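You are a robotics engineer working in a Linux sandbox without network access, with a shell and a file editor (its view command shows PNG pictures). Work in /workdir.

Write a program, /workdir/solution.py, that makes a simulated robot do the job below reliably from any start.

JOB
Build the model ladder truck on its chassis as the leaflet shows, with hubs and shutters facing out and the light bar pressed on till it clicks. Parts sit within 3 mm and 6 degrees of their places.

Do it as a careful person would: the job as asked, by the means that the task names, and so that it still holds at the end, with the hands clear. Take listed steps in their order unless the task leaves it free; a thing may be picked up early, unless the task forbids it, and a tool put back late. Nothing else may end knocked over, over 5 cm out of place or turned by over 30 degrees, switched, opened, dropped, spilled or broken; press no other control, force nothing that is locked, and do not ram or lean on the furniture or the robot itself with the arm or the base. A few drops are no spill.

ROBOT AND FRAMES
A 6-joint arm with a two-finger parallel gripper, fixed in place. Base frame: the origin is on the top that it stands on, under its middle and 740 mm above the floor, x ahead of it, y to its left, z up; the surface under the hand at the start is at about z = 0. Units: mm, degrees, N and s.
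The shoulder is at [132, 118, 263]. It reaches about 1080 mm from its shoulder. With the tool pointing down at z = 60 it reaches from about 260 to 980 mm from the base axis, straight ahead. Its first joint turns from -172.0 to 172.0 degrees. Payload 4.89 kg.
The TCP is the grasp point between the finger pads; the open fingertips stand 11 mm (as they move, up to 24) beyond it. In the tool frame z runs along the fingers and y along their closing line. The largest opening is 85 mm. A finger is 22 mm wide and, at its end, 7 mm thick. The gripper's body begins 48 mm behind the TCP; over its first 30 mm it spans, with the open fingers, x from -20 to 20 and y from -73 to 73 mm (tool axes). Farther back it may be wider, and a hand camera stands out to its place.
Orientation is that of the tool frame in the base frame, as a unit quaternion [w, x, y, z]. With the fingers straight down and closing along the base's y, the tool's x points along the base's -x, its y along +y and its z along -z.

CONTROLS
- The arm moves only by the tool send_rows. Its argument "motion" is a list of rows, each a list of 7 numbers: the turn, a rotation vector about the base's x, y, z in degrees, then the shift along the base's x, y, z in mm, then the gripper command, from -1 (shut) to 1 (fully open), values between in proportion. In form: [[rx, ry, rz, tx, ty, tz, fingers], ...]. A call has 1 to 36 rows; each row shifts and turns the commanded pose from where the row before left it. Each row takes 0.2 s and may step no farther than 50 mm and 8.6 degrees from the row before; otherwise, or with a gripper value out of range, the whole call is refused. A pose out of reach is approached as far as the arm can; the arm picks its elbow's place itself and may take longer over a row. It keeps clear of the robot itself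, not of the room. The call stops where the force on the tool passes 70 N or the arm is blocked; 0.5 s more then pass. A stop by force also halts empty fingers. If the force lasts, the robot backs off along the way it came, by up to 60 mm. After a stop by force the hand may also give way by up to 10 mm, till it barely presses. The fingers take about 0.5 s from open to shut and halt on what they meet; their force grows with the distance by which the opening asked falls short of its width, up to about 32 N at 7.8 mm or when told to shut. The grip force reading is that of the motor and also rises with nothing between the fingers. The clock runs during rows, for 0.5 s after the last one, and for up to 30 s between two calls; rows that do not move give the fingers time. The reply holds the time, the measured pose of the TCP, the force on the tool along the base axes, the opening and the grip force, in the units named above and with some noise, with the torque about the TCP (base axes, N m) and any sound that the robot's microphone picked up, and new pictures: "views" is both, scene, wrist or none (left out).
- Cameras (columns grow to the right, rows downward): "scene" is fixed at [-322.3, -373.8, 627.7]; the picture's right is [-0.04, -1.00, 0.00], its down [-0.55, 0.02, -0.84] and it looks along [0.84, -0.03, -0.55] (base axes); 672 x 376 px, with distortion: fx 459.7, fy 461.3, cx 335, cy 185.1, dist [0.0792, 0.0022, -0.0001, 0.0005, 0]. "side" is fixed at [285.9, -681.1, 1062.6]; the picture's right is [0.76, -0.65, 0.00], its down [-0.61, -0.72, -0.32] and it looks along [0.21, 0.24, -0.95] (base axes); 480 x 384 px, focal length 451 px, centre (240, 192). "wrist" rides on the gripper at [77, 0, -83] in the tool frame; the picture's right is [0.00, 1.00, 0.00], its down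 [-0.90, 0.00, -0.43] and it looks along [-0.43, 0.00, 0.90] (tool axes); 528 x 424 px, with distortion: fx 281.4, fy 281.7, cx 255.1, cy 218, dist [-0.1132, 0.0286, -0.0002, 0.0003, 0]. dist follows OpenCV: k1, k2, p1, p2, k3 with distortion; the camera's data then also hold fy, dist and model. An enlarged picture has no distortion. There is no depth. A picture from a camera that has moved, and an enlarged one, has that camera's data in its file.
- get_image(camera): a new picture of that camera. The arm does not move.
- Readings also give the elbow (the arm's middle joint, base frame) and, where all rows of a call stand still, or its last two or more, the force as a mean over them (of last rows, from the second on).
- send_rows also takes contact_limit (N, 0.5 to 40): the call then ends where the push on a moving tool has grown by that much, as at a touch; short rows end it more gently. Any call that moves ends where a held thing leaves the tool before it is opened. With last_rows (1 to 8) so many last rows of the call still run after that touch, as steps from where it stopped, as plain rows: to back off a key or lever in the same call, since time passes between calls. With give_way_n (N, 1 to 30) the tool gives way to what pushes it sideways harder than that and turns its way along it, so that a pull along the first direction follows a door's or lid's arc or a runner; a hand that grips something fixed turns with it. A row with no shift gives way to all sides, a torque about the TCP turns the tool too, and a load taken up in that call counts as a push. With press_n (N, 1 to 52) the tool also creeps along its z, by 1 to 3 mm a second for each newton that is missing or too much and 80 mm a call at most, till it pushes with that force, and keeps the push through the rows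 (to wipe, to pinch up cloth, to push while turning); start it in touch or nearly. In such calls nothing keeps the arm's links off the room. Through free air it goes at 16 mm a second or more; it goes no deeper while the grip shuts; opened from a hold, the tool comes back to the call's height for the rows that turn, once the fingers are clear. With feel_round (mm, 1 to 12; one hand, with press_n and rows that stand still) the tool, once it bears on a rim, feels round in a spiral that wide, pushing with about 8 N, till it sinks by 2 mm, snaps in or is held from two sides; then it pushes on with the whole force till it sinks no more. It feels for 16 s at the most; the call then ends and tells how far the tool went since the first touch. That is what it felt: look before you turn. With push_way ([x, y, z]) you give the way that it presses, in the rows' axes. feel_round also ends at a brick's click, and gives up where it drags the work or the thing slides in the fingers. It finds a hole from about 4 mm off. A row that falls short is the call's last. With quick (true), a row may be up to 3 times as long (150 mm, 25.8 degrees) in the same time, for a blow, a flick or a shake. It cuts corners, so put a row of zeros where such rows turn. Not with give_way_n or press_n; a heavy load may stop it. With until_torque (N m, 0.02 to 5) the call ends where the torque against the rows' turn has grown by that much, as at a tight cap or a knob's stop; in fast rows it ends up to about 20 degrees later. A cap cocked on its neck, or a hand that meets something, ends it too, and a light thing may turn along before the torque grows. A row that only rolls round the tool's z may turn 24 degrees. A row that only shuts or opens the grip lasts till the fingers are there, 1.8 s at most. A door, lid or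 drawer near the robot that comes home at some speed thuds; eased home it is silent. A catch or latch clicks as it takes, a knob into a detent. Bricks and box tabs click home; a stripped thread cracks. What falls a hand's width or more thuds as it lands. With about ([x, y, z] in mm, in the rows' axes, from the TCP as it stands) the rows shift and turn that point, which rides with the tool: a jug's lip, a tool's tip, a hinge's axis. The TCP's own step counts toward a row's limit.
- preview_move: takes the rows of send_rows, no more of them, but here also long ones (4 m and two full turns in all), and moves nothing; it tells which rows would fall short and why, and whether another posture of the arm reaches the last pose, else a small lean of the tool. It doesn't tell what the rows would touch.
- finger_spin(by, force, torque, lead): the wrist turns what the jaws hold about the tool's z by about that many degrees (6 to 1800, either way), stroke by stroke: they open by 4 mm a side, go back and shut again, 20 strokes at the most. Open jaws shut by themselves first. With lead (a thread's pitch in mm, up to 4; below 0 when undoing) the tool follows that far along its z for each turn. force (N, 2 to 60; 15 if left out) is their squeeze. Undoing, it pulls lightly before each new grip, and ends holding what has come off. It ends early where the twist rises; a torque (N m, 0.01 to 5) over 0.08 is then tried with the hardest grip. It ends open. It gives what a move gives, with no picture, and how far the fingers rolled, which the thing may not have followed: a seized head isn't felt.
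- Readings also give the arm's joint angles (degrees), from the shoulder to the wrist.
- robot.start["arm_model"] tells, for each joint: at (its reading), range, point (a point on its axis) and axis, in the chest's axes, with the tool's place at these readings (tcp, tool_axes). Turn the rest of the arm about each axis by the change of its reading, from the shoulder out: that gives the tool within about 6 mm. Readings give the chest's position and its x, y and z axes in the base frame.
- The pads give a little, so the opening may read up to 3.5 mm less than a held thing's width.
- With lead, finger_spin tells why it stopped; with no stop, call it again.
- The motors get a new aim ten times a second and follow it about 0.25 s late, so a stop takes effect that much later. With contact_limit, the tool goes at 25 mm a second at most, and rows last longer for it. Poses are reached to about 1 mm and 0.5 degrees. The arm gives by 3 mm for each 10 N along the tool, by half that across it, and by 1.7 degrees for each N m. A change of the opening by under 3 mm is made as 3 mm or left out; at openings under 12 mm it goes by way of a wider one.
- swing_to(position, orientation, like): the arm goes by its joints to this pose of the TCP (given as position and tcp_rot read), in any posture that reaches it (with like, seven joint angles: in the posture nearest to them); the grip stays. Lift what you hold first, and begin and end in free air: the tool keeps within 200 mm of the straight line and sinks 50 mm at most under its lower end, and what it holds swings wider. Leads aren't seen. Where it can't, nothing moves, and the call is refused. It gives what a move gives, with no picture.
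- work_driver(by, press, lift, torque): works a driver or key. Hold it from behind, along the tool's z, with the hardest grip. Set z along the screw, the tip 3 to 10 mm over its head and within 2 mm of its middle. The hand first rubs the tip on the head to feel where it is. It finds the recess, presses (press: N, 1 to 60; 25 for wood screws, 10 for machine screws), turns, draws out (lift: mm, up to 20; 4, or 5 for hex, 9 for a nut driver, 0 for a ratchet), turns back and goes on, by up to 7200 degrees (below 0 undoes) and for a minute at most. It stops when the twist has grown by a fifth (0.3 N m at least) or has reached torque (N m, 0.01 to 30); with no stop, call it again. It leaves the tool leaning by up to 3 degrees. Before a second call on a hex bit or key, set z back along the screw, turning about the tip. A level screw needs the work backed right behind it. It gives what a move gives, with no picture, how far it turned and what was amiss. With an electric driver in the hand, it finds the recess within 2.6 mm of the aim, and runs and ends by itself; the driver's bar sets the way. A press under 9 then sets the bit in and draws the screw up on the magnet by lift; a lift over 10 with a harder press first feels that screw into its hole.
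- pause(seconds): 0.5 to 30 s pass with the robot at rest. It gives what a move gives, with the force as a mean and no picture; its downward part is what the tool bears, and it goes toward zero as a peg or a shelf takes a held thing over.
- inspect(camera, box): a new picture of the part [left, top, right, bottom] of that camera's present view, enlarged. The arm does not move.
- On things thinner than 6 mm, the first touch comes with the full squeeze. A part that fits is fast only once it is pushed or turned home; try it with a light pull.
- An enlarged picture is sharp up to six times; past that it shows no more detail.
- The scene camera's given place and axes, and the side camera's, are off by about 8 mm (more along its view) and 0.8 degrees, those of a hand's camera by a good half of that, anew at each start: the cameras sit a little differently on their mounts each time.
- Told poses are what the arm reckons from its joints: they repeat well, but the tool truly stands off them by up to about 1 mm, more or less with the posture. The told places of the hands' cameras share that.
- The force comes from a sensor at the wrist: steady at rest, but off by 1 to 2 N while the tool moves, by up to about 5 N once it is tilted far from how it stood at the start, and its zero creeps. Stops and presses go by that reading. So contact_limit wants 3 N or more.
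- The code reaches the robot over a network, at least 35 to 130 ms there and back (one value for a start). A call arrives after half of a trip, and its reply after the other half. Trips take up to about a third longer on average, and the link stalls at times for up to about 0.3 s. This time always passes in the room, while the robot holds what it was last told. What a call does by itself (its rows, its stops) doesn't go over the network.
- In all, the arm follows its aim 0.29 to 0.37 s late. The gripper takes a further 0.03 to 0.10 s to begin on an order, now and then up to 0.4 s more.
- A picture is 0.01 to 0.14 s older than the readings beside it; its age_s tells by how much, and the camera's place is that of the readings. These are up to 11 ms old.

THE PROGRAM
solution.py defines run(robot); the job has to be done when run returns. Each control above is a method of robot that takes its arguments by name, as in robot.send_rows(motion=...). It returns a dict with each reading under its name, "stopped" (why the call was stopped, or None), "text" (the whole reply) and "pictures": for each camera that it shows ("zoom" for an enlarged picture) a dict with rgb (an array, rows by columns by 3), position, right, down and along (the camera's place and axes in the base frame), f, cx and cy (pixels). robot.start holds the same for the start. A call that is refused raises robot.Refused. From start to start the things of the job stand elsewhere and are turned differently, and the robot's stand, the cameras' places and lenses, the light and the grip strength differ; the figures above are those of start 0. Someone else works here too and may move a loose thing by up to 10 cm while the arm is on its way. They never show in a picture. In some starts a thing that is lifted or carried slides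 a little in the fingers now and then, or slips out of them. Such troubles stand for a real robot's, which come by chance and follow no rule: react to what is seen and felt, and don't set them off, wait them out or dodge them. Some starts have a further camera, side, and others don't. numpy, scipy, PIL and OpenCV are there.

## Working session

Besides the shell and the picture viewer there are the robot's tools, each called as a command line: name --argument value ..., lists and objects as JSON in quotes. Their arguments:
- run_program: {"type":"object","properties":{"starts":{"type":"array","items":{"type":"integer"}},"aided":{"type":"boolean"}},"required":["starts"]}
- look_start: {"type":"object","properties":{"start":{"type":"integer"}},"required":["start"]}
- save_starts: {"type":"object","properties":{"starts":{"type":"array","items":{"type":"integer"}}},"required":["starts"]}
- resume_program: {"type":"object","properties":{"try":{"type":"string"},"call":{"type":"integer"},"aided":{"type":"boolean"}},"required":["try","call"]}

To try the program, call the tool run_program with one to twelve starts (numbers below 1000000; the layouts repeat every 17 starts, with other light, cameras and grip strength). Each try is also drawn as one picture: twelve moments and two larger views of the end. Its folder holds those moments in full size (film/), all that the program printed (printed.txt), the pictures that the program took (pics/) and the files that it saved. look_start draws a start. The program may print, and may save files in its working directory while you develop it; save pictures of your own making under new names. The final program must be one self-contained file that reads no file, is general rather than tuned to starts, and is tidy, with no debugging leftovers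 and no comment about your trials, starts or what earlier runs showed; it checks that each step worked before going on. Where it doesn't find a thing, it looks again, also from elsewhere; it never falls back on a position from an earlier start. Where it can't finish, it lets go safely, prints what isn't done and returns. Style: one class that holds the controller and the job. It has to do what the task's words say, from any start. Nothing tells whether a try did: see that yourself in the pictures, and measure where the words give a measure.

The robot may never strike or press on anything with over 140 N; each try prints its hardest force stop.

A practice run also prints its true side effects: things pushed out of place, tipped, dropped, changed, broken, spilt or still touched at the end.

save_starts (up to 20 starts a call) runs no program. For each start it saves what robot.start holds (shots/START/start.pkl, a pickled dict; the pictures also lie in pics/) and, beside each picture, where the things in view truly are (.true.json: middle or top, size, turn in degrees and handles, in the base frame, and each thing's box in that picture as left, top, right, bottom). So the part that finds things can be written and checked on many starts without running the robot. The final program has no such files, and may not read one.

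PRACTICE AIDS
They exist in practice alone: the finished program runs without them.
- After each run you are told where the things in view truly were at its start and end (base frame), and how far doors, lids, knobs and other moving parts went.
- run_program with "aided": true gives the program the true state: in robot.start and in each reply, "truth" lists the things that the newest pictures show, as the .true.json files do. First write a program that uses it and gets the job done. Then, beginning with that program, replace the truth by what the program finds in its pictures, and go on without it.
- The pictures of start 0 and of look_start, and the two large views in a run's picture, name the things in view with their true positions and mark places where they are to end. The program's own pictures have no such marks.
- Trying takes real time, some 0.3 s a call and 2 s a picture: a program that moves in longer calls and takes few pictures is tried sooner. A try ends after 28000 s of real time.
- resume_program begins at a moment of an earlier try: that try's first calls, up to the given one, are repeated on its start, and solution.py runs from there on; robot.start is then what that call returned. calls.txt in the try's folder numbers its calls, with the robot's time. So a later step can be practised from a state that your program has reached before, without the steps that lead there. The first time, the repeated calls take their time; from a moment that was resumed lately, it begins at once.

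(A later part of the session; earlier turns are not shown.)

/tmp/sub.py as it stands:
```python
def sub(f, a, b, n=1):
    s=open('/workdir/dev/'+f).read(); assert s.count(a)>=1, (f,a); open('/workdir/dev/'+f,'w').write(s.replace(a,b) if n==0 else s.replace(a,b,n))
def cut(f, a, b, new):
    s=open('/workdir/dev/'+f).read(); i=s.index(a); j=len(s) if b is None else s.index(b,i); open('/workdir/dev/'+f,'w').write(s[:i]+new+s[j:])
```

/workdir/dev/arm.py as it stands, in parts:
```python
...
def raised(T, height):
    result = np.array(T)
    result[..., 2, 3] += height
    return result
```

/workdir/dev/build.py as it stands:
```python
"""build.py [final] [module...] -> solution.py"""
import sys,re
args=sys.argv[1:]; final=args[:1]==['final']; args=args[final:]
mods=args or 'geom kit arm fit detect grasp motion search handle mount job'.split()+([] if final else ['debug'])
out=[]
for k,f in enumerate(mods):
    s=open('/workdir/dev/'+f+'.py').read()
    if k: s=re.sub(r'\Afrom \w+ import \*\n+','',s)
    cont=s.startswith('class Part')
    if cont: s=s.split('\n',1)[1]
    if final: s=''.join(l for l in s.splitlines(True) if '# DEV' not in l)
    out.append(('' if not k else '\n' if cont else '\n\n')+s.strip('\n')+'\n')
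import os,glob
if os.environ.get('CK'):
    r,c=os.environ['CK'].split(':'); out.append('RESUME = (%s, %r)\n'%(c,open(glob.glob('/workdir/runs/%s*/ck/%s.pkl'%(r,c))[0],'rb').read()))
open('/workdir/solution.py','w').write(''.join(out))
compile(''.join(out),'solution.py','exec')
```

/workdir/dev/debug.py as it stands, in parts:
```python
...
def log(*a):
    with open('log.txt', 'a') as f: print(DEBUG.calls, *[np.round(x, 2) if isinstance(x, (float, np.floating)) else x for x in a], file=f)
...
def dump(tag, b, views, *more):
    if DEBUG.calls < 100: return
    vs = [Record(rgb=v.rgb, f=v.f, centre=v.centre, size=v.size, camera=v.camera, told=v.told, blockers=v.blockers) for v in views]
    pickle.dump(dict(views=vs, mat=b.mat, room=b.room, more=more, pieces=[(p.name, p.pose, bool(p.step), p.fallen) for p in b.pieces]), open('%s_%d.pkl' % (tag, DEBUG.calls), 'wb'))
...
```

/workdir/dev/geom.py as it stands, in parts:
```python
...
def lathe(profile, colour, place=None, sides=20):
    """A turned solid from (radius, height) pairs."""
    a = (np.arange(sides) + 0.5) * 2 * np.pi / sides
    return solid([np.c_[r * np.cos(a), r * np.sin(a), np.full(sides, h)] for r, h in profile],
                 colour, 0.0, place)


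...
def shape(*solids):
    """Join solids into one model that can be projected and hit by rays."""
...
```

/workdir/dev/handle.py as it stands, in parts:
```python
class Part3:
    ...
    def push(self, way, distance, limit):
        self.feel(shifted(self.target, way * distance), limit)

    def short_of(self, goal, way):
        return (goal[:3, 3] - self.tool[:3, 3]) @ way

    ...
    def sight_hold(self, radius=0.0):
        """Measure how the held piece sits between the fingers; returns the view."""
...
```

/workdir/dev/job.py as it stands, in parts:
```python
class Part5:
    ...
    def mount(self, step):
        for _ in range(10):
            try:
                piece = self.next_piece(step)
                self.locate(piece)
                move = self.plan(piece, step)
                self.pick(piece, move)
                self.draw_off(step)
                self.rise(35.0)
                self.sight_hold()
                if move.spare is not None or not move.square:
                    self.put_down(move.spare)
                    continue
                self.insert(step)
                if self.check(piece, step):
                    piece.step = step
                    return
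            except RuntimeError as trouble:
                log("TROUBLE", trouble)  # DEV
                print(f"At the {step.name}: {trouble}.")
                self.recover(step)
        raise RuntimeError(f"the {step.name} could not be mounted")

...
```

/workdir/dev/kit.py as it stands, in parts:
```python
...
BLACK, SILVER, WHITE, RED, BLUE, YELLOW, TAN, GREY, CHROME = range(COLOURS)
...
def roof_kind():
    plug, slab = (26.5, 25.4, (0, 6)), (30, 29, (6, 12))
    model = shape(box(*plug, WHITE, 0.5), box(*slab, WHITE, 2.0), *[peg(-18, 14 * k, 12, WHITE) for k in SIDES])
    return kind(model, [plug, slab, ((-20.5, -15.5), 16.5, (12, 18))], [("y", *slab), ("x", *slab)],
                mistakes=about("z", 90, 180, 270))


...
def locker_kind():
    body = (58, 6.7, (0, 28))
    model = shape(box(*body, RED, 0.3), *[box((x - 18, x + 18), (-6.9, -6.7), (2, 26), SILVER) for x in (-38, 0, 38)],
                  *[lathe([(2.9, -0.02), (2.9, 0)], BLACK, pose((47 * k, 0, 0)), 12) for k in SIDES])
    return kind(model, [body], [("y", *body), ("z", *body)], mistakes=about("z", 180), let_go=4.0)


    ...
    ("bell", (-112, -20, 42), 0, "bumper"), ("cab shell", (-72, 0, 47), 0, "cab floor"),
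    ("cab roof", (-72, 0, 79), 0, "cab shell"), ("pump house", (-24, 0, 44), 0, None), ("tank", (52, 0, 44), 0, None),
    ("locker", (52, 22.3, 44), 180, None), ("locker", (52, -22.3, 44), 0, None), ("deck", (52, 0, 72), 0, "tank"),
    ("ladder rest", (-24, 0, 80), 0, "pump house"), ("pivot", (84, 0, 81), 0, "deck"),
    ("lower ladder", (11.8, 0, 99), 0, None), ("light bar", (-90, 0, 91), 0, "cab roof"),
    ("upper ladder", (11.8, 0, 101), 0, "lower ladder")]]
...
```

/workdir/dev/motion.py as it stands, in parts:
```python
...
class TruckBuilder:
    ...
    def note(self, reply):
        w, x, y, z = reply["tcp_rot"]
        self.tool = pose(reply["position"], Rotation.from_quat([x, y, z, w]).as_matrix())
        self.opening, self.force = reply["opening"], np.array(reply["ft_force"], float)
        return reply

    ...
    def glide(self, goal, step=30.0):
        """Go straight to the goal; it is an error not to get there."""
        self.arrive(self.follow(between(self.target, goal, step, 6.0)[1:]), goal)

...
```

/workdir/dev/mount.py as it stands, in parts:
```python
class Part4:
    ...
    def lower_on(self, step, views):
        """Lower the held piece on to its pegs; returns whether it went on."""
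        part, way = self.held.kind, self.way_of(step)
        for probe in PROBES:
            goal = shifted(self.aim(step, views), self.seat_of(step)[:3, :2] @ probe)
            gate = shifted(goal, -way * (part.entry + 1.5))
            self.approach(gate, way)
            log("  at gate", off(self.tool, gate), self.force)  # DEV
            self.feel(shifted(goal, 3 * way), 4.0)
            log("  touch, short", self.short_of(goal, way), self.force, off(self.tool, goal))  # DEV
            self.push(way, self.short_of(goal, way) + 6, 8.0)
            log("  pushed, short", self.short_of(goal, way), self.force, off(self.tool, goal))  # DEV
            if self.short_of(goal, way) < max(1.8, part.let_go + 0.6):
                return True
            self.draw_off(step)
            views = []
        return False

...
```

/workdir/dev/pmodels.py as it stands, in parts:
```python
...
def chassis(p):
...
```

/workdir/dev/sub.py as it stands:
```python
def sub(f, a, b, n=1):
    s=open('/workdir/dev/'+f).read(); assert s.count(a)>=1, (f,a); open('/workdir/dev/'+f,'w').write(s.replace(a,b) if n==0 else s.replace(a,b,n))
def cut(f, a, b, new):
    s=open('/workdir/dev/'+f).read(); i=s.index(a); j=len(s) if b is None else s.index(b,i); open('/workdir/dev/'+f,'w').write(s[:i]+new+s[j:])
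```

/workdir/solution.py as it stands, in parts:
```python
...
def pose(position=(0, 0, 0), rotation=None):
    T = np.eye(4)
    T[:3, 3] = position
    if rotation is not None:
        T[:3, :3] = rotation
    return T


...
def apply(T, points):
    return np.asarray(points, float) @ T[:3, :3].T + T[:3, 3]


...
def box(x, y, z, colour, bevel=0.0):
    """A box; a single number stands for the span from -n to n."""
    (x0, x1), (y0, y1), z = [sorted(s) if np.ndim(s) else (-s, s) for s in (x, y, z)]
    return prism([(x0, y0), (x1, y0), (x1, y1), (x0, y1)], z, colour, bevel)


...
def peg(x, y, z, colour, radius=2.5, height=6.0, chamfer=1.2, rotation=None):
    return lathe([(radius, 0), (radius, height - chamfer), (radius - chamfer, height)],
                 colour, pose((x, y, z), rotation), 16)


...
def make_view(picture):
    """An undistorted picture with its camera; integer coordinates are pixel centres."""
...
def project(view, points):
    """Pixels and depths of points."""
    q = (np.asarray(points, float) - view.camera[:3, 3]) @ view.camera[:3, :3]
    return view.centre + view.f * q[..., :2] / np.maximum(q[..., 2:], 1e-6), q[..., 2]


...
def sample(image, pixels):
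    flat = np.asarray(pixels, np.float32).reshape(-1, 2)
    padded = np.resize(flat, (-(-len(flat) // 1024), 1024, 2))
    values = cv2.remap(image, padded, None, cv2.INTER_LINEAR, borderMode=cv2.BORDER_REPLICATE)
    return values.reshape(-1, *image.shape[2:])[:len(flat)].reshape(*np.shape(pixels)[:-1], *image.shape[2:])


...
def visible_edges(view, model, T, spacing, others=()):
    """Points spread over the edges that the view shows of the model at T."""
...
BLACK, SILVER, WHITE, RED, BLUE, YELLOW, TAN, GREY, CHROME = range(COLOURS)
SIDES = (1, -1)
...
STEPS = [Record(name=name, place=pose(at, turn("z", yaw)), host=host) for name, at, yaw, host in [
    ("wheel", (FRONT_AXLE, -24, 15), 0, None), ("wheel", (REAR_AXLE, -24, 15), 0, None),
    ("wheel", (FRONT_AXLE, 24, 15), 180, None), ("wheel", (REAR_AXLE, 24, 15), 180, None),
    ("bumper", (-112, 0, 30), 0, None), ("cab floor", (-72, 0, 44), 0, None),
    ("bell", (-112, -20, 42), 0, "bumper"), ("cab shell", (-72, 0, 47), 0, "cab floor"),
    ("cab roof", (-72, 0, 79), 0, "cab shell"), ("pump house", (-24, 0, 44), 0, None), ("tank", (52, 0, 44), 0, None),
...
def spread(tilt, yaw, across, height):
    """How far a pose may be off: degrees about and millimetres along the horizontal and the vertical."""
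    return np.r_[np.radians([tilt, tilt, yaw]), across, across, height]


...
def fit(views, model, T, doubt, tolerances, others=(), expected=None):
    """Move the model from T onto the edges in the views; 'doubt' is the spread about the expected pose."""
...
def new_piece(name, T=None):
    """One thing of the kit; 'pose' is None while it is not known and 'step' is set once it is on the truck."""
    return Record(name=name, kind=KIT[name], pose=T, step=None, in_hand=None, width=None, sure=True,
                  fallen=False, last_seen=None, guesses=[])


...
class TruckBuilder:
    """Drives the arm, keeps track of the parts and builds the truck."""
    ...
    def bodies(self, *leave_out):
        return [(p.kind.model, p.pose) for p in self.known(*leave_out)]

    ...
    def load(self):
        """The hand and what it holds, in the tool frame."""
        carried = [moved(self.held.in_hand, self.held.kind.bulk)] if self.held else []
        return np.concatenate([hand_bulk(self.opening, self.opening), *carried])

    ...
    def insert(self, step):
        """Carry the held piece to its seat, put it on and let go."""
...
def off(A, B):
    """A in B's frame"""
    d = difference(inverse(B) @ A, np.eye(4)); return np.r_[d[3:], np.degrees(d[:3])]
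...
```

```bash
cd /workdir; p(){ awk -v a=$1 -v b=$2 '$1>=a && $1<=b' runs/020*/log.txt | cut -c1-125; }; p 563 612 | grep -v -E "at gate"; echo; p 680 700; echo; p 815 858;  echo; p 1158 1182 | grep -v "at gate"
```

```text
563   truck s0.73 n1881 [-0.24 -0.36  0.15 -0.01  0.   -0.06]
563 check cab shell r0.79 s0.82 c0.96 n1481 [0.35 0.07 0.19 0.26 0.19 0.13]
563 ===== cab roof
567    preview:  no clear posture reaches the last pose from here; it does with the tool turned by [-10.0, 9.0, -7.0] degrees
568    preview:  no clear posture reaches the last pose from here; it does with the tool turned by [-10.0, 9.0, -7.0] degrees
569    preview: ; no clear posture reaches the last pose from here; it does with the tool turned by [-6.0, 14.0, 0.0] degrees
570    preview: ; no clear posture reaches the last pose from here; it does with the tool turned by [-6.0, 14.0, 0.0] degrees
573 examine cab roof r0.63 s0.66 c0.96 n396 lead 41 [-0.15  0.39 -0.59  0.44 -0.21  0.09]
573 plan w60+14 tip [ 0.  -0.   7.2] dir [-0. -0. -1.] lean 0 cost 2.54  
577 pick cab roof r0.68 s0.71 c0.95 n212 [ 0.27  0.69  0.26 -0.21 -0.    0.04]
582   shut 60.0 of 60.0 at [-0.84  0.63  0.28  0.07 -0.03  0.3 ] [-0.2 -1.3  0.2]
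584   hold r0.62 s0.68 c0.91 n174 [-0.3   0.03 -0.28] [ 0.04 -0.95 -0.01] 60.0
587   hold r0.52 s0.60 c0.86 n167 [-0.04 -0.05 -0.07] [-0.01 -0.35  0.  ] 60.0
587   truck s0.73 n940 [ 0.2   0.33 -0.35  0.03 -0.03  0.14]
587   host s0.78 n294 [-0.02  0.02  0.01  0.    0.   -0.11]
592   hold r0.50 s0.58 c0.86 n168 [-0.05  0.02 -0.02] [ 0.   -0.11  0.03] 60.0
592   truck s0.74 n1758 [ 0.01  0.06  0.13  0.03 -0.02  0.04]
592   host s0.80 n615 [-0.06  0.02  0.02 -0.    0.   -0.05]
594   touch, short 2.39 [ 0.1 -0.4  0.9] [ 0.09  0.15 -2.39 -0.05 -0.33  0.07]
595   pushed, short 2.29 [ 0.2 -0.4  0.9] [ 0.02  0.37 -2.29  0.1  -0.4   0.07]
597   hold r0.51 s0.60 c0.85 n168 [ 0.   -0.01 -0.  ] [ 0.   -0.03  0.03] 60.0
597   truck s0.74 n811 [-0.04 -0.16 -0.02  0.02  0.03  0.08]
597   host s0.80 n330 [ 0.01 -0.04 -0.   -0.01 -0.   -0.1 ]
599   touch, short 2.58 [ 0.3 -0.1  1.1] [-0.12  0.26 -2.59 -0.03  0.14 -0.42]
600   pushed, short 2.48 [-0.4 -0.7  1.7] [ 0.01  0.12 -2.48  0.01  0.03 -0.32]
602   hold r0.48 s0.59 c0.82 n168 [-0.02 -0.03 -0.03] [-0.03 -0.18  0.06] 60.0
602   truck s0.74 n809 [-0.07  0.02  0.32  0.02 -0.02  0.15]
602   host s0.81 n328 [-0.08 -0.03  0.   -0.01 -0.    0.11]
605   touch, short 2.33 [ 0.3 -0.1  0.5] [-0.43  0.6  -2.34 -0.08  0.06  0.  ]
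606   pushed, short 2.13 [ 0.5 -0.3  1.3] [-0.36  0.39 -2.14 -0.1  -0.2   0.  ]
608   hold r0.50 s0.60 c0.84 n167 [0.   0.02 0.03] [ 0.02  0.1  -0.03] 60.0
608   truck s0.70 n821 [ 0.38 -0.12 -0.43  0.02  0.1   0.15]
608   host s0.81 n325 [ 0.15 -0.05 -0.   -0.01  0.   -0.1 ]
611   touch, short 2.6 [-0.2  0.6  0.9] [-0.64  0.37 -2.62 -0.01  0.09  0.07]
612   pushed, short 2.6 [-0.5 -1.   1.7] [-0.21  0.37 -2.61 -0.08 -0.06  0.07]

680   shut 57.9 of 58.0 at [ 0.84  0.25 -0.24  0.1  -0.21  0.3 ] [-0.2  0.5  0. ]
682   hold r0.69 s0.74 c0.93 n175 [ 0.15 -0.   -0.15] [ 0.02 -0.89 -0.19] 57.9
685   hold r0.71 s0.74 c0.95 n168 [ 0.08 -0.02 -0.06] [-0.01 -0.15 -0.01] 57.9
685   truck s0.73 n741 [ 0.22 -0.46  0.29 -0.06  0.06  0.07]
685   host s0.73 n271 [ 0.15  0.08  0.02  0.    0.01 -0.25]
690   hold r0.70 s0.74 c0.95 n169 [ 0.03  0.01 -0.05] [ 0. -0. -0.] 57.9
690   truck s0.75 n1699 [-0.25  0.08  0.19 -0.05  0.03  0.03]
690   host s0.74 n565 [ 0.04  0.06 -0.01  0.    0.   -0.17]
692   at gate [-0.23  0.59  0.43 -0.21 -0.09  0.14] [ 0.1 -0.4  0.1]
693   touch, short 2.07 [0.5 0.4 1.3] [-0.69  0.4  -2.08  0.14  0.14  0.14]
694   pushed, short 1.67 [-0.4 -0.5  1.1] [-0.98  0.26 -1.68  0.02 -0.43  0.04]
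700   truck s0.71 n2138 [-0.05 -0.04 -0.5  -0.05  0.2   0.01]
700 check cab roof r0.66 s0.70 c0.95 n395 [ 0.38  0.2   1.02  1.82 -0.93 -0.08]
700 ===== pump house

816   shut 13.1 of 13.4 at [ 0.07  0.27 -0.3  -0.1  -0.02 -0.21] [-0.3  0.3  0.4]
818   hold r0.79 s0.79 c1.00 n72 [ 0.05 -0.06 -0.  ] [ 0.03 -0.08  0.07] 13.1
821   hold r0.80 s0.80 c1.00 n74 [-0.03 -0.04 -0.02] [0.02 0.11 0.05] 13.1
821   truck s0.83 n524 [-0.06  0.02 -0.17  0.02 -0.01 -0.06]
826   hold r0.78 s0.79 c0.98 n65 [-0.02  0.01 -0.  ] [ 0.01 -0.02  0.08] 13.1
826   truck s0.83 n1050 [-0.    0.   -0.03  0.01 -0.02 -0.02]
828   at gate [ 0.34 -0.21 -0.29 -0.47 -0.01 -0.07] [ 0.  -0.3  0.2]
829   touch, short 3.49 [0.3 0.2 1.4] [ 0.25  0.02 -3.49 -0.51 -0.12 -0.07]
830   pushed, short 3.49 [ 0.3 -0.2  1.3] [ 0.25  0.02 -3.49 -0.36 -0.06 -0.07]
836   truck s0.77 n1754 [ 0.23  0.16 -0.14  0.04 -0.01 -0.03]
836 check locker r0.67 s0.75 c0.89 n494 [ 0.31  0.31  0.11  0.5   0.19 -0.04]
836 ===== locker
842 examine locker r0.81 s0.82 c0.99 n352 lead 392 [-0.22  0.47  0.15 -0.17  0.09  0.02]
842 plan w13+14 tip [-0.   0.  24.5] dir [ 0.  0. -1.] lean 0 cost 4.46  
846 pick locker r0.82 s0.82 c1.00 n169 [-0.21 -0.36 -0.01  0.01 -0.   -0.02]
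851   shut 13.6 of 13.4 at [ 0.06 -0.28 -0.17  0.19  0.16  0.46] [ 0.  -0.4  0.2]
853   hold r0.77 s0.77 c1.00 n95 [0.1  0.01 0.01] [-0.05  0.    0.01] 13.6
856   hold r0.80 s0.80 c1.00 n96 [ 0.04 -0.04 -0.04] [-0.09  0.01  0.01] 13.6
856   truck s0.79 n447 [ 0.17  0.16 -0.09 -0.03  0.01  0.03]
858 TROUBLE the hand met something 17 mm before its goal

1158   shut 48.0 of 48.0 at [ 0.02  0.17 -0.88 -0.26 -0.28 -0.31] [-0.9 -0.1 -0.9]
1160   hold r0.67 s0.69 c0.97 n245 [-0.17 -0.04 -0.08] [-0.01  0.05 -0.01] 48.0
1163   hold r0.71 s0.74 c0.97 n159 [ 0.02  0.11 -0.01] [-0.04  0.05  0.08] 48.0
1163   truck s0.77 n1379 [ 0.39 -0.76  0.2   0.02 -0.04 -0.03]
1163   host s0.67 n97 [-0.01  0.08  0.01  0.   -0.   -0.05]
1168   hold r0.72 s0.74 c0.97 n159 [ 0.    0.02 -0.02] [-0.03  0.04  0.05] 48.0
1168   truck s0.74 n2784 [ 0.05  0.   -0.02 -0.02  0.04 -0.02]
1168   host s0.64 n198 [-0.05 -0.03  0.01  0.    0.   -0.09]
1171   touch, short 6.8 [-0.8 -0.6 -0.5] [-0.14  0.17 -6.8  -0.21  0.1  -0.  ]
1172   pushed, short 6.8 [-1.  -0.4  0. ] [-0.07  0.24 -6.8   0.17 -0.18 -0.  ]
1174   hold r0.71 s0.73 c0.96 n160 [ 0.01  0.02 -0.02] [-0.01  0.03  0.02] 48.0
1174   truck s0.70 n1420 [ 0.01  0.2  -0.36 -0.03  0.04 -0.  ]
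1174   host s0.49 n102 [ 0.36 -0.05  0.02 -0.    0.   -0.01]
1177   touch, short 7.71 [-0.5  0.2  0.1] [-0.43 -0.59 -7.7  -0.25  0.1   0.01]
1178   pushed, short 7.61 [-0.7  0.1  1. ] [-0.49 -0.38 -7.6  -0.25  0.1   0.01]
1180   hold r0.72 s0.74 c0.97 n160 [ 0.01  0.01 -0.01] [-0.01  0.02  0.03] 48.0
1180   truck s0.69 n1419 [ 0.66  0.14 -0.05  0.01 -0.03  0.01]
1180   host s0.56 n102 [ 0.07  0.09  0.02 -0.   -0.    0.05]
```

```bash
cd /workdir; cat > dev/show.py <<'EOF'
"""show.py height cols files... -> /tmp/m.png"""
import cv2,numpy as np,sys
h=int(sys.argv[1]); w=int(sys.argv[2]); ims=[cv2.imread(f) for f in sys.argv[3:]]
ims=[cv2.resize(i,None,fx=h/i.shape[0],fy=h/i.shape[0],interpolation=cv2.INTER_AREA if h<i.shape[0] else cv2.INTER_CUBIC) for i in ims]
rows=[np.hstack(ims[k:k+w]) for k in range(0,len(ims),w)]; W=max(r.shape[1] for r in rows)
cv2.imwrite('/tmp/m.png',np.vstack([np.pad(r,((0,0),(0,W-r.shape[1]),(0,0))) for r in rows]))
EOF
python dev/show.py 400 1 runs/020*/fits/0700_check_cab_roof.jpg runs/020*/fits/1143_check_lower_ladder.jpg
```

```text
(no output)
```

View /tmp/m.png

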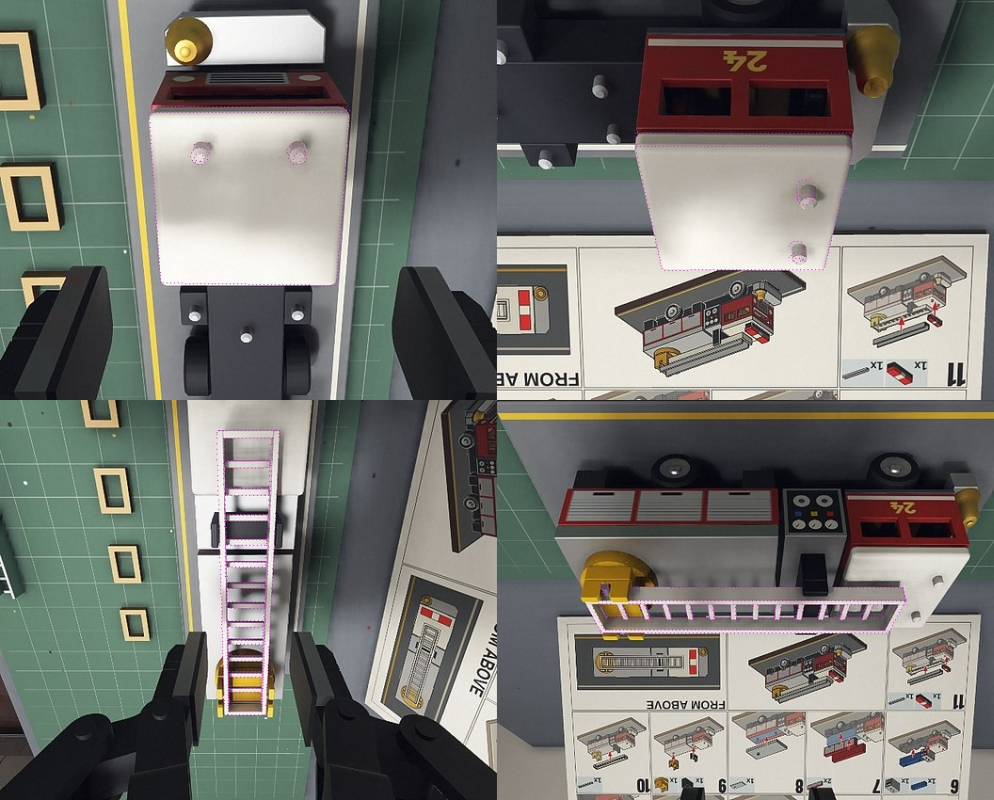

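```bash
cd /workdir; cat > dev/ck.py <<'EOF'
"""offline helpers: builder from a checkpoint, views of a run"""
import sys,pickle,time,glob,json; sys.path.insert(0,'/workdir')
from solution import *
def builder(run,call):
    st=pickle.load(open(glob.glob('/workdir/runs/%s*/ck/%d.pkl'%(run,call))[0],'rb'))
    b=TruckBuilder.__new__(TruckBuilder); ps=st.pop('pieces'); vars(b).update(st); b.held=None; b.pieces=[new_piece(n,T) for n,T,_ in ps]; b.chassis=b.pieces[0]
    for p,(_,_,k) in zip(b.pieces,ps): p.step=None if k is None else Record(place=np.eye(4)) if k<0 else STEPS[k]
    return b
def views(run,calls):
    d=glob.glob('/workdir/runs/%s*'%run)[0]; tools,tm,X=pickle.load(open(d+'/tools.pkl','rb'))
    fs=sorted(glob.glob(d+'/pics/*_zoom.png'),key=lambda f:int(f.split('/')[-1].split('_')[0])); out=[]
    for c,f in zip(sorted(tools),fs[-len(tools):]):
        if c in calls:
            j=json.load(open(f[:-3]+'json')); j['rgb']=cv2.imread(f)[:,:,::-1].copy(); v=make_view(j); v.tool=tools[c]; v.told=v.tool@tm; v.camera=v.told@X; v.call=c; out.append(v)
    return out
def draw(view,model,T,others=(),spacing=4):
    im=view.rgb[:,:,::-1].copy()
    for u in project(view,apply(T,visible_edges(view,model,T,spacing,others).local))[0]:
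        x,y=np.round(u).astype(int); im[y,x]=(255,0,255)
    return im
EOF
cat > /tmp/t.py <<'EOF'
import sys; sys.path.insert(0,'/workdir/dev')
from ck import *
b=builder('020',700); roof=next(p for p in b.pieces if p.name=='cab roof')
V=views('020',range(694,701)); V2=views('020',range(564,574)); b0=builder('020',563); r0=next(p for p in b0.pieces if p.name=='cab roof')
for lo,bev in [(6,2),(5,2),(4,2),(4,1.2),(4,2.6),(3,2)]:
    m=shape(box(26.5,25.4,(0,lo),WHITE,0.5),box(30,29,(lo,12),WHITE,bev),*[peg(-18,14*k,12,WHITE) for k in SIDES])
    S=b.chassis.pose@pose((-72,0,81)); r=fit(V,m,S,spread(1,1,1,1),(1.5,.8,.5,.3),b.bodies(roof)); q=fit(V2,m,r0.pose,spread(1,1,1,1),(1.5,.8,.5,.3))
    print(lo,bev,len(V),round(r.support,2),off(r.pose,S),round(q.support,2),(q.pose[2,3]-b.mat[2,3]).round(2))
V=views('020',range(930,940)); b=builder('020',939); L=[p for p in b.pieces if p.name=='locker' and p.step is STEPS[12]][0]
v=V[-1]; g=np.mgrid[28:0:-0.125,-58:58:0.125]; P=apply(L.pose,np.stack([g[1],np.full(g[0].shape,-6.9),g[0]],-1)); im=sample(v.rgb,project(v,P)[0])
gray=im.astype(float).mean(2); col=gray[:,int(56*8):int(60*8)].mean(1); k=col[150:205].argmin()+150; print('slot z',28-k/8,[round(28-i/8,1) for i in range(150,205) if col[i]<(col[k]+np.median(col))/2][::4]); row=gray[k]; d=np.flatnonzero(row[340:590]<(col[k]+np.median(col))/2)+340; print(d.min()/8-58,d.max()/8-58)
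EOF
python /tmp/t.py
```

```text
6 2 2 0.69 [-0.23  0.63 -0.9   1.64 -0.83 -0.47] 0.62 -0.86
5 2 2 0.7 [-0.14  0.61 -0.97  1.88 -0.74 -0.48] 0.64 -0.69
4 2 2 0.67 [-0.12  0.63 -0.86  1.59 -1.18 -0.23] 0.58 -0.74
4 1.2 2 0.69 [-0.14  0.66 -1.22  1.45 -0.66 -0.27] 0.63 -1.09
4 2.6 2 0.67 [-0.13  0.6  -0.65  1.85 -1.21 -0.4 ] 0.58 -0.34
3 2 2 0.67 [-0.18  0.62 -0.93  1.8  -0.95 -0.42] 0.6 -0.77
slot z 5.625 [6.1, 5.6, 5.1, 4.6]
-5.625 5.625
```

```bash
cd /workdir; python - <<'EOF'
import sys,pickle,glob; sys.path.insert(0,'/workdir/dev')
from sub import *
sub('kit.py','plug, slab = (26.5, 25.4, (0, 6)), (30, 29, (6, 12))','plug, slab = (26.5, 25.4, (0, 4.3)), (30, 29, (4.3, 11.3))')
sub('kit.py','peg(-18, 14 * k, 12, WHITE)','peg(-18, 14 * k, 11.3, WHITE)')
sub('kit.py','((-20.5, -15.5), 16.5, (12, 18))','((-20.5, -15.5), 16.5, (11.3, 17.3))')
sub('kit.py','("cab roof", (-72, 0, 79)','("cab roof", (-72, 0, 81)')
sub('kit.py','("light bar", (-90, 0, 91)','("light bar", (-90, 0, 92.3)')
sub('kit.py','''    model = shape(box(*body, RED, 0.3), *[box((x - 18, x + 18), (-6.9, -6.7), (2, 26), SILVER) for x in (-38, 0, 38)],
                  *[lathe([(2.9, -0.02), (2.9, 0)], BLACK, pose((47 * k, 0, 0)), 12) for k in SIDES])
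''','''    shutters = [box((x - 18, x + 18), (-6.9, -6.7), (2, 26), SILVER) for x in (-38, 0, 38)]
    handles = [box((x - 5.6, x + 5.6), (-7.0, -6.9), (4.5, 6.2), BLACK) for x in (-38, 0, 38)]
    holes = [lathe([(2.9, -0.02), (2.9, 0)], BLACK, pose((47 * k, 0, 0)), 12) for k in SIDES]
    model = shape(box(*body, RED, 0.3), *shutters, *handles, *holes)
''')
f=glob.glob('runs/020*/ck/1143.pkl')[0]; st=pickle.load(open(f,'rb')); z=st['pieces'][0][1][2,3]
for n,T,k in st['pieces']:
    if n=='cab roof': T[2,3]=z+81
pickle.dump(st,open(f,'wb'))
sub('mount.py','''            self.push(way, self.short_of(goal, way) + 6, 8.0)
''','''            if self.held.name == "light bar":  # DEV
                for f in (8, 15, 25, 35, 45, 52):  # DEV
                    r = self.note(self.robot.send_rows(motion=[[0] * 6 + [self.grip]] * 8, press_n=f)); self.target = self.tool  # DEV
                    log("  press", f, self.short_of(goal, way), self.force, self.opening, [k for k in r if k not in self.robot.start])  # DEV
                    if self.short_of(goal, way) < 1: break  # DEV
                self.sight_hold()  # DEV
                self.glide(raised(self.target, 0.5)); return True  # DEV
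            self.push(way, self.short_of(goal, way) + 6, 8.0)
''')
sub('job.py','for _ in range(10):','for _ in range(2):')
EOF
CK=020:1143 python dev/build.py; grep -c . runs/020*/calls.txt
```

```text
2069
```

resume_program --try "020_start0" --call 1143 --aided true

```text
start 0: the program ran to its end; ended at 1550 s after 37 calls; force stops 2, the hardest at 143 N; side effects: none; picture: runs/021_start0/film.png
truly, at the start (base frame, mm): model truck chassis middle [590.0, -358.0, 34.0], turned -45.0 degrees; model wheel middle [450.0, -364.0, 23.0], turned -45.0 degrees; model wheel middle [494.0, -408.0, 23.0], turned -45.0 degrees; model wheel middle [538.0, -452.0, 23.0], turned -45.0 degrees; model wheel middle [582.0, -496.0, 23.0], turned -45.0 degrees; silver bumper middle [367.0, -85.0, 18.0], turned -142.0 degrees; cab floor middle [467.0, -180.0, 24.0], turned 180.0 degrees; red cab shell middle [385.0, -260.0, 28.0], turned -62.0 degrees; white cab roof middle [227.0, -309.0, 18.0], turned -110.0 degrees; silver pump house middle [195.0, -228.0, 30.0], turned 103.0 degrees; blue water tank middle [791.0, -503.0, 26.0], turned -45.0 degrees; red side locker middle [750.0, -544.0, 23.0], turned -45.0 degrees; red side locker middle [668.0, -575.0, 23.0], turned 62.0 degrees; silver top deck middle [714.0, -715.0, 17.0], turned 100.0 degrees; yellow ladder pivot middle [533.0, -604.0, 24.0], turned -31.0 degrees; black ladder rest middle [337.0, -106.0, 22.0], turned 40.0 degrees
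truly, at the end (base frame, mm): model truck chassis middle [591.0, -352.0, 34.0], turned -44.0 degrees; model wheel middle [523.0, -319.0, 37.0], turned -44.0 degrees; model wheel middle [556.0, -285.0, 37.0], turned 136.0 degrees; model wheel middle [645.0, -372.0, 37.0], turned 136.0 degrees; model wheel middle [612.0, -406.0, 37.0], turned 136.0 degrees; silver bumper middle [511.0, -275.0, 48.0], turned -44.0 degrees; cab floor middle [624.0, -240.0, 29.0], turned -45.0 degrees; red cab shell middle [630.0, -235.0, 29.0], turned -45.0 degrees; white cab roof middle [587.0, -262.0, 29.0], turned -45.0 degrees; silver pump house middle [195.0, -227.0, 30.0], turned 103.0 degrees; blue water tank middle [793.0, -496.0, 26.0], turned -44.0 degrees; red side locker middle [753.0, -537.0, 23.0], turned -45.0 degrees; red side locker middle [671.0, -569.0, 23.0], turned 62.0 degrees; silver top deck middle [717.0, -711.0, 17.0], turned 101.0 degrees; yellow ladder pivot middle [538.0, -584.0, 24.0], turned -48.0 degrees; black ladder rest middle [335.0, -104.0, 22.0], turned 41.0 degrees
At the light bar: the arm stopped 280 mm short: out of reach.
At the light bar: the truck is not where it was.
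```

```bash
cd /workdir; cut -c1-190 runs/021*/log.txt | grep -v -E "truck|host|preview"
```

```text
1143 ===== light bar
1147    >> stops so far: 3, the hardest at 143 N
1147 TROUBLE the arm stopped 280 mm short: out of reach
1148    >> stops so far: 3, the hardest at 143 N
1150    >> stops so far: 3, the hardest at 143 N
1153    >> stops so far: 3, the hardest at 143 N
1154 examine light bar r0.76 s0.80 c0.95 n458 lead inf [ 1.89 -1.13 -1.31  0.47  0.38  0.85]
1154 plan w48+14 tip [0. 0. 5.] dir [ 0.  0. -1.] lean 0 cost 2.44  
1157    >> stops so far: 3, the hardest at 143 N
1158 pick light bar r0.80 s0.81 c0.98 n284 [ 0.04  0.11  0.02 -0.   -0.03  0.2 ]
1159    >> stops so far: 3, the hardest at 143 N
1160    >> stops so far: 3, the hardest at 143 N
1161    >> stops so far: 3, the hardest at 143 N
1162    >> stops so far: 3, the hardest at 143 N
1163    >> stops so far: 3, the hardest at 143 N
1163   shut 48.0 of 48.0 at [-0.11  0.05 -0.21  0.15  0.35 -0.28] [-0.6 -0.2 -0.6]
1164    >> stops so far: 3, the hardest at 143 N
1165   hold r0.72 s0.72 c1.00 n247 [-0.17  0.01 -0.07] [-0.12  0.07  0.16] 48.0
1167    >> stops so far: 3, the hardest at 143 N
1168   hold r0.71 s0.74 c0.97 n162 [-0.    0.04 -0.03] [-0.03  0.    0.05] 48.0
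1169    >> stops so far: 3, the hardest at 143 N
1172    >> stops so far: 3, the hardest at 143 N
1173   hold r0.73 s0.75 c0.98 n246 [ 0.02 -0.06 -0.04] [-0.06 -0.24  0.06] 48.0
1174    >> stops so far: 3, the hardest at 143 N
1175    >> stops so far: 3, the hardest at 143 N
1176    >> stops so far: 3, the hardest at 143 N
1177    >> stops so far: 3, the hardest at 143 N
1178    >> stops so far: 3, the hardest at 143 N
1178 put down light bar 0 -0.36 [ 0.4 -0.2 -0.8]
1179    >> stops so far: 3, the hardest at 143 N
1180    >> stops so far: 3, the hardest at 143 N
1180 CRASH Traceback (most recent call last):
  File "solution.py", line 2043, in dev_run
    try: b.build()
         ~~~~~~~^^
  File "solution.py", line 1988, in build
    self.mount(step)
    ~~~~~~~~~~^^^^^^
  File "solution.py", line 1980, in mount
    raise RuntimeError(f"the {step.name} could not be mounted")
RuntimeError: the light bar could not be mounted

1180 END real 67 s
```

View /workdir/runs/021_start0/film.png

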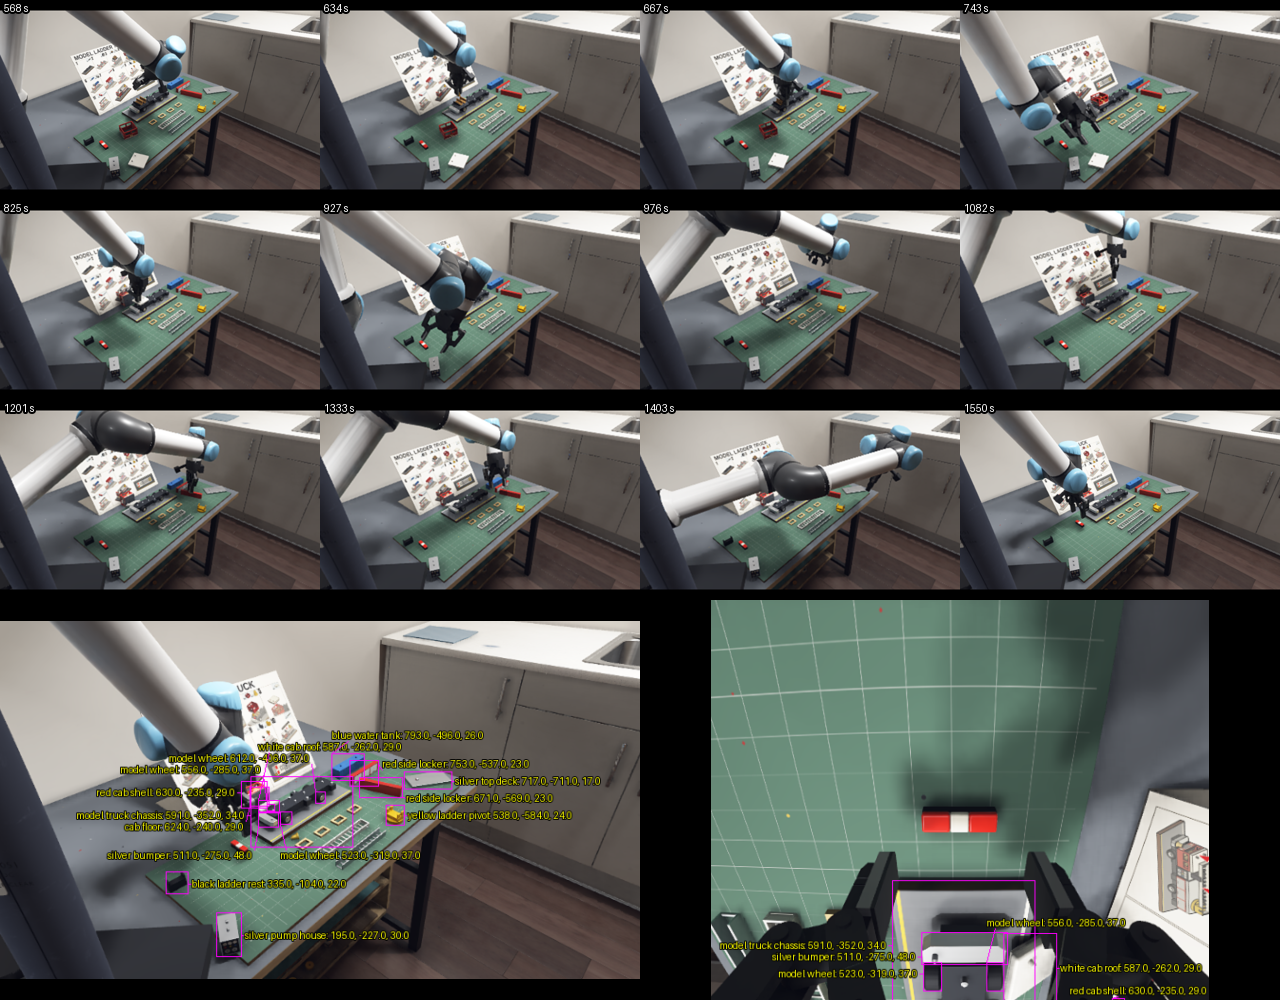

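```bash
cd /workdir; for r in 019 020 021; do echo $r; sed -n '441p;442p;443p;445p;462p;490p;500p;528p;563p;1143p;1144p;1147p' runs/$r*/calls.txt | tr '\n' ';'; echo; done
```

```text
019
441 567.7 s inspect;442 568.1 s preview_move;443 576.0 s send_rows;445 577.7 s inspect;462 609.5 s send_rows;490 627.8 s inspect;500 633.9 s preview_move;528 659.2 s send_rows;563 709.2 s send_rows;
020
441 567.7 s inspect;442 567.8 s preview_move;443 575.7 s send_rows;445 577.3 s inspect;462 609.9 s send_rows;490 623.9 s inspect;500 649.9 s preview_move;528 691.5 s inspect;563 735.3 s inspect;1143 1522.1 s inspect;1144 1522.8 s preview_move;1147 1525.8 s preview_move;
021
441 567.7 s inspect;442 567.8 s preview_move;443 575.7 s send_rows;445 577.3 s inspect;462 610.0 s send_rows;490 624.0 s inspect;500 650.0 s preview_move;528 692.0 s inspect;563 734.2 s inspect;1143 1501.3 s inspect;1144 1501.4 s preview_move;1147 1504.5 s send_rows;
```

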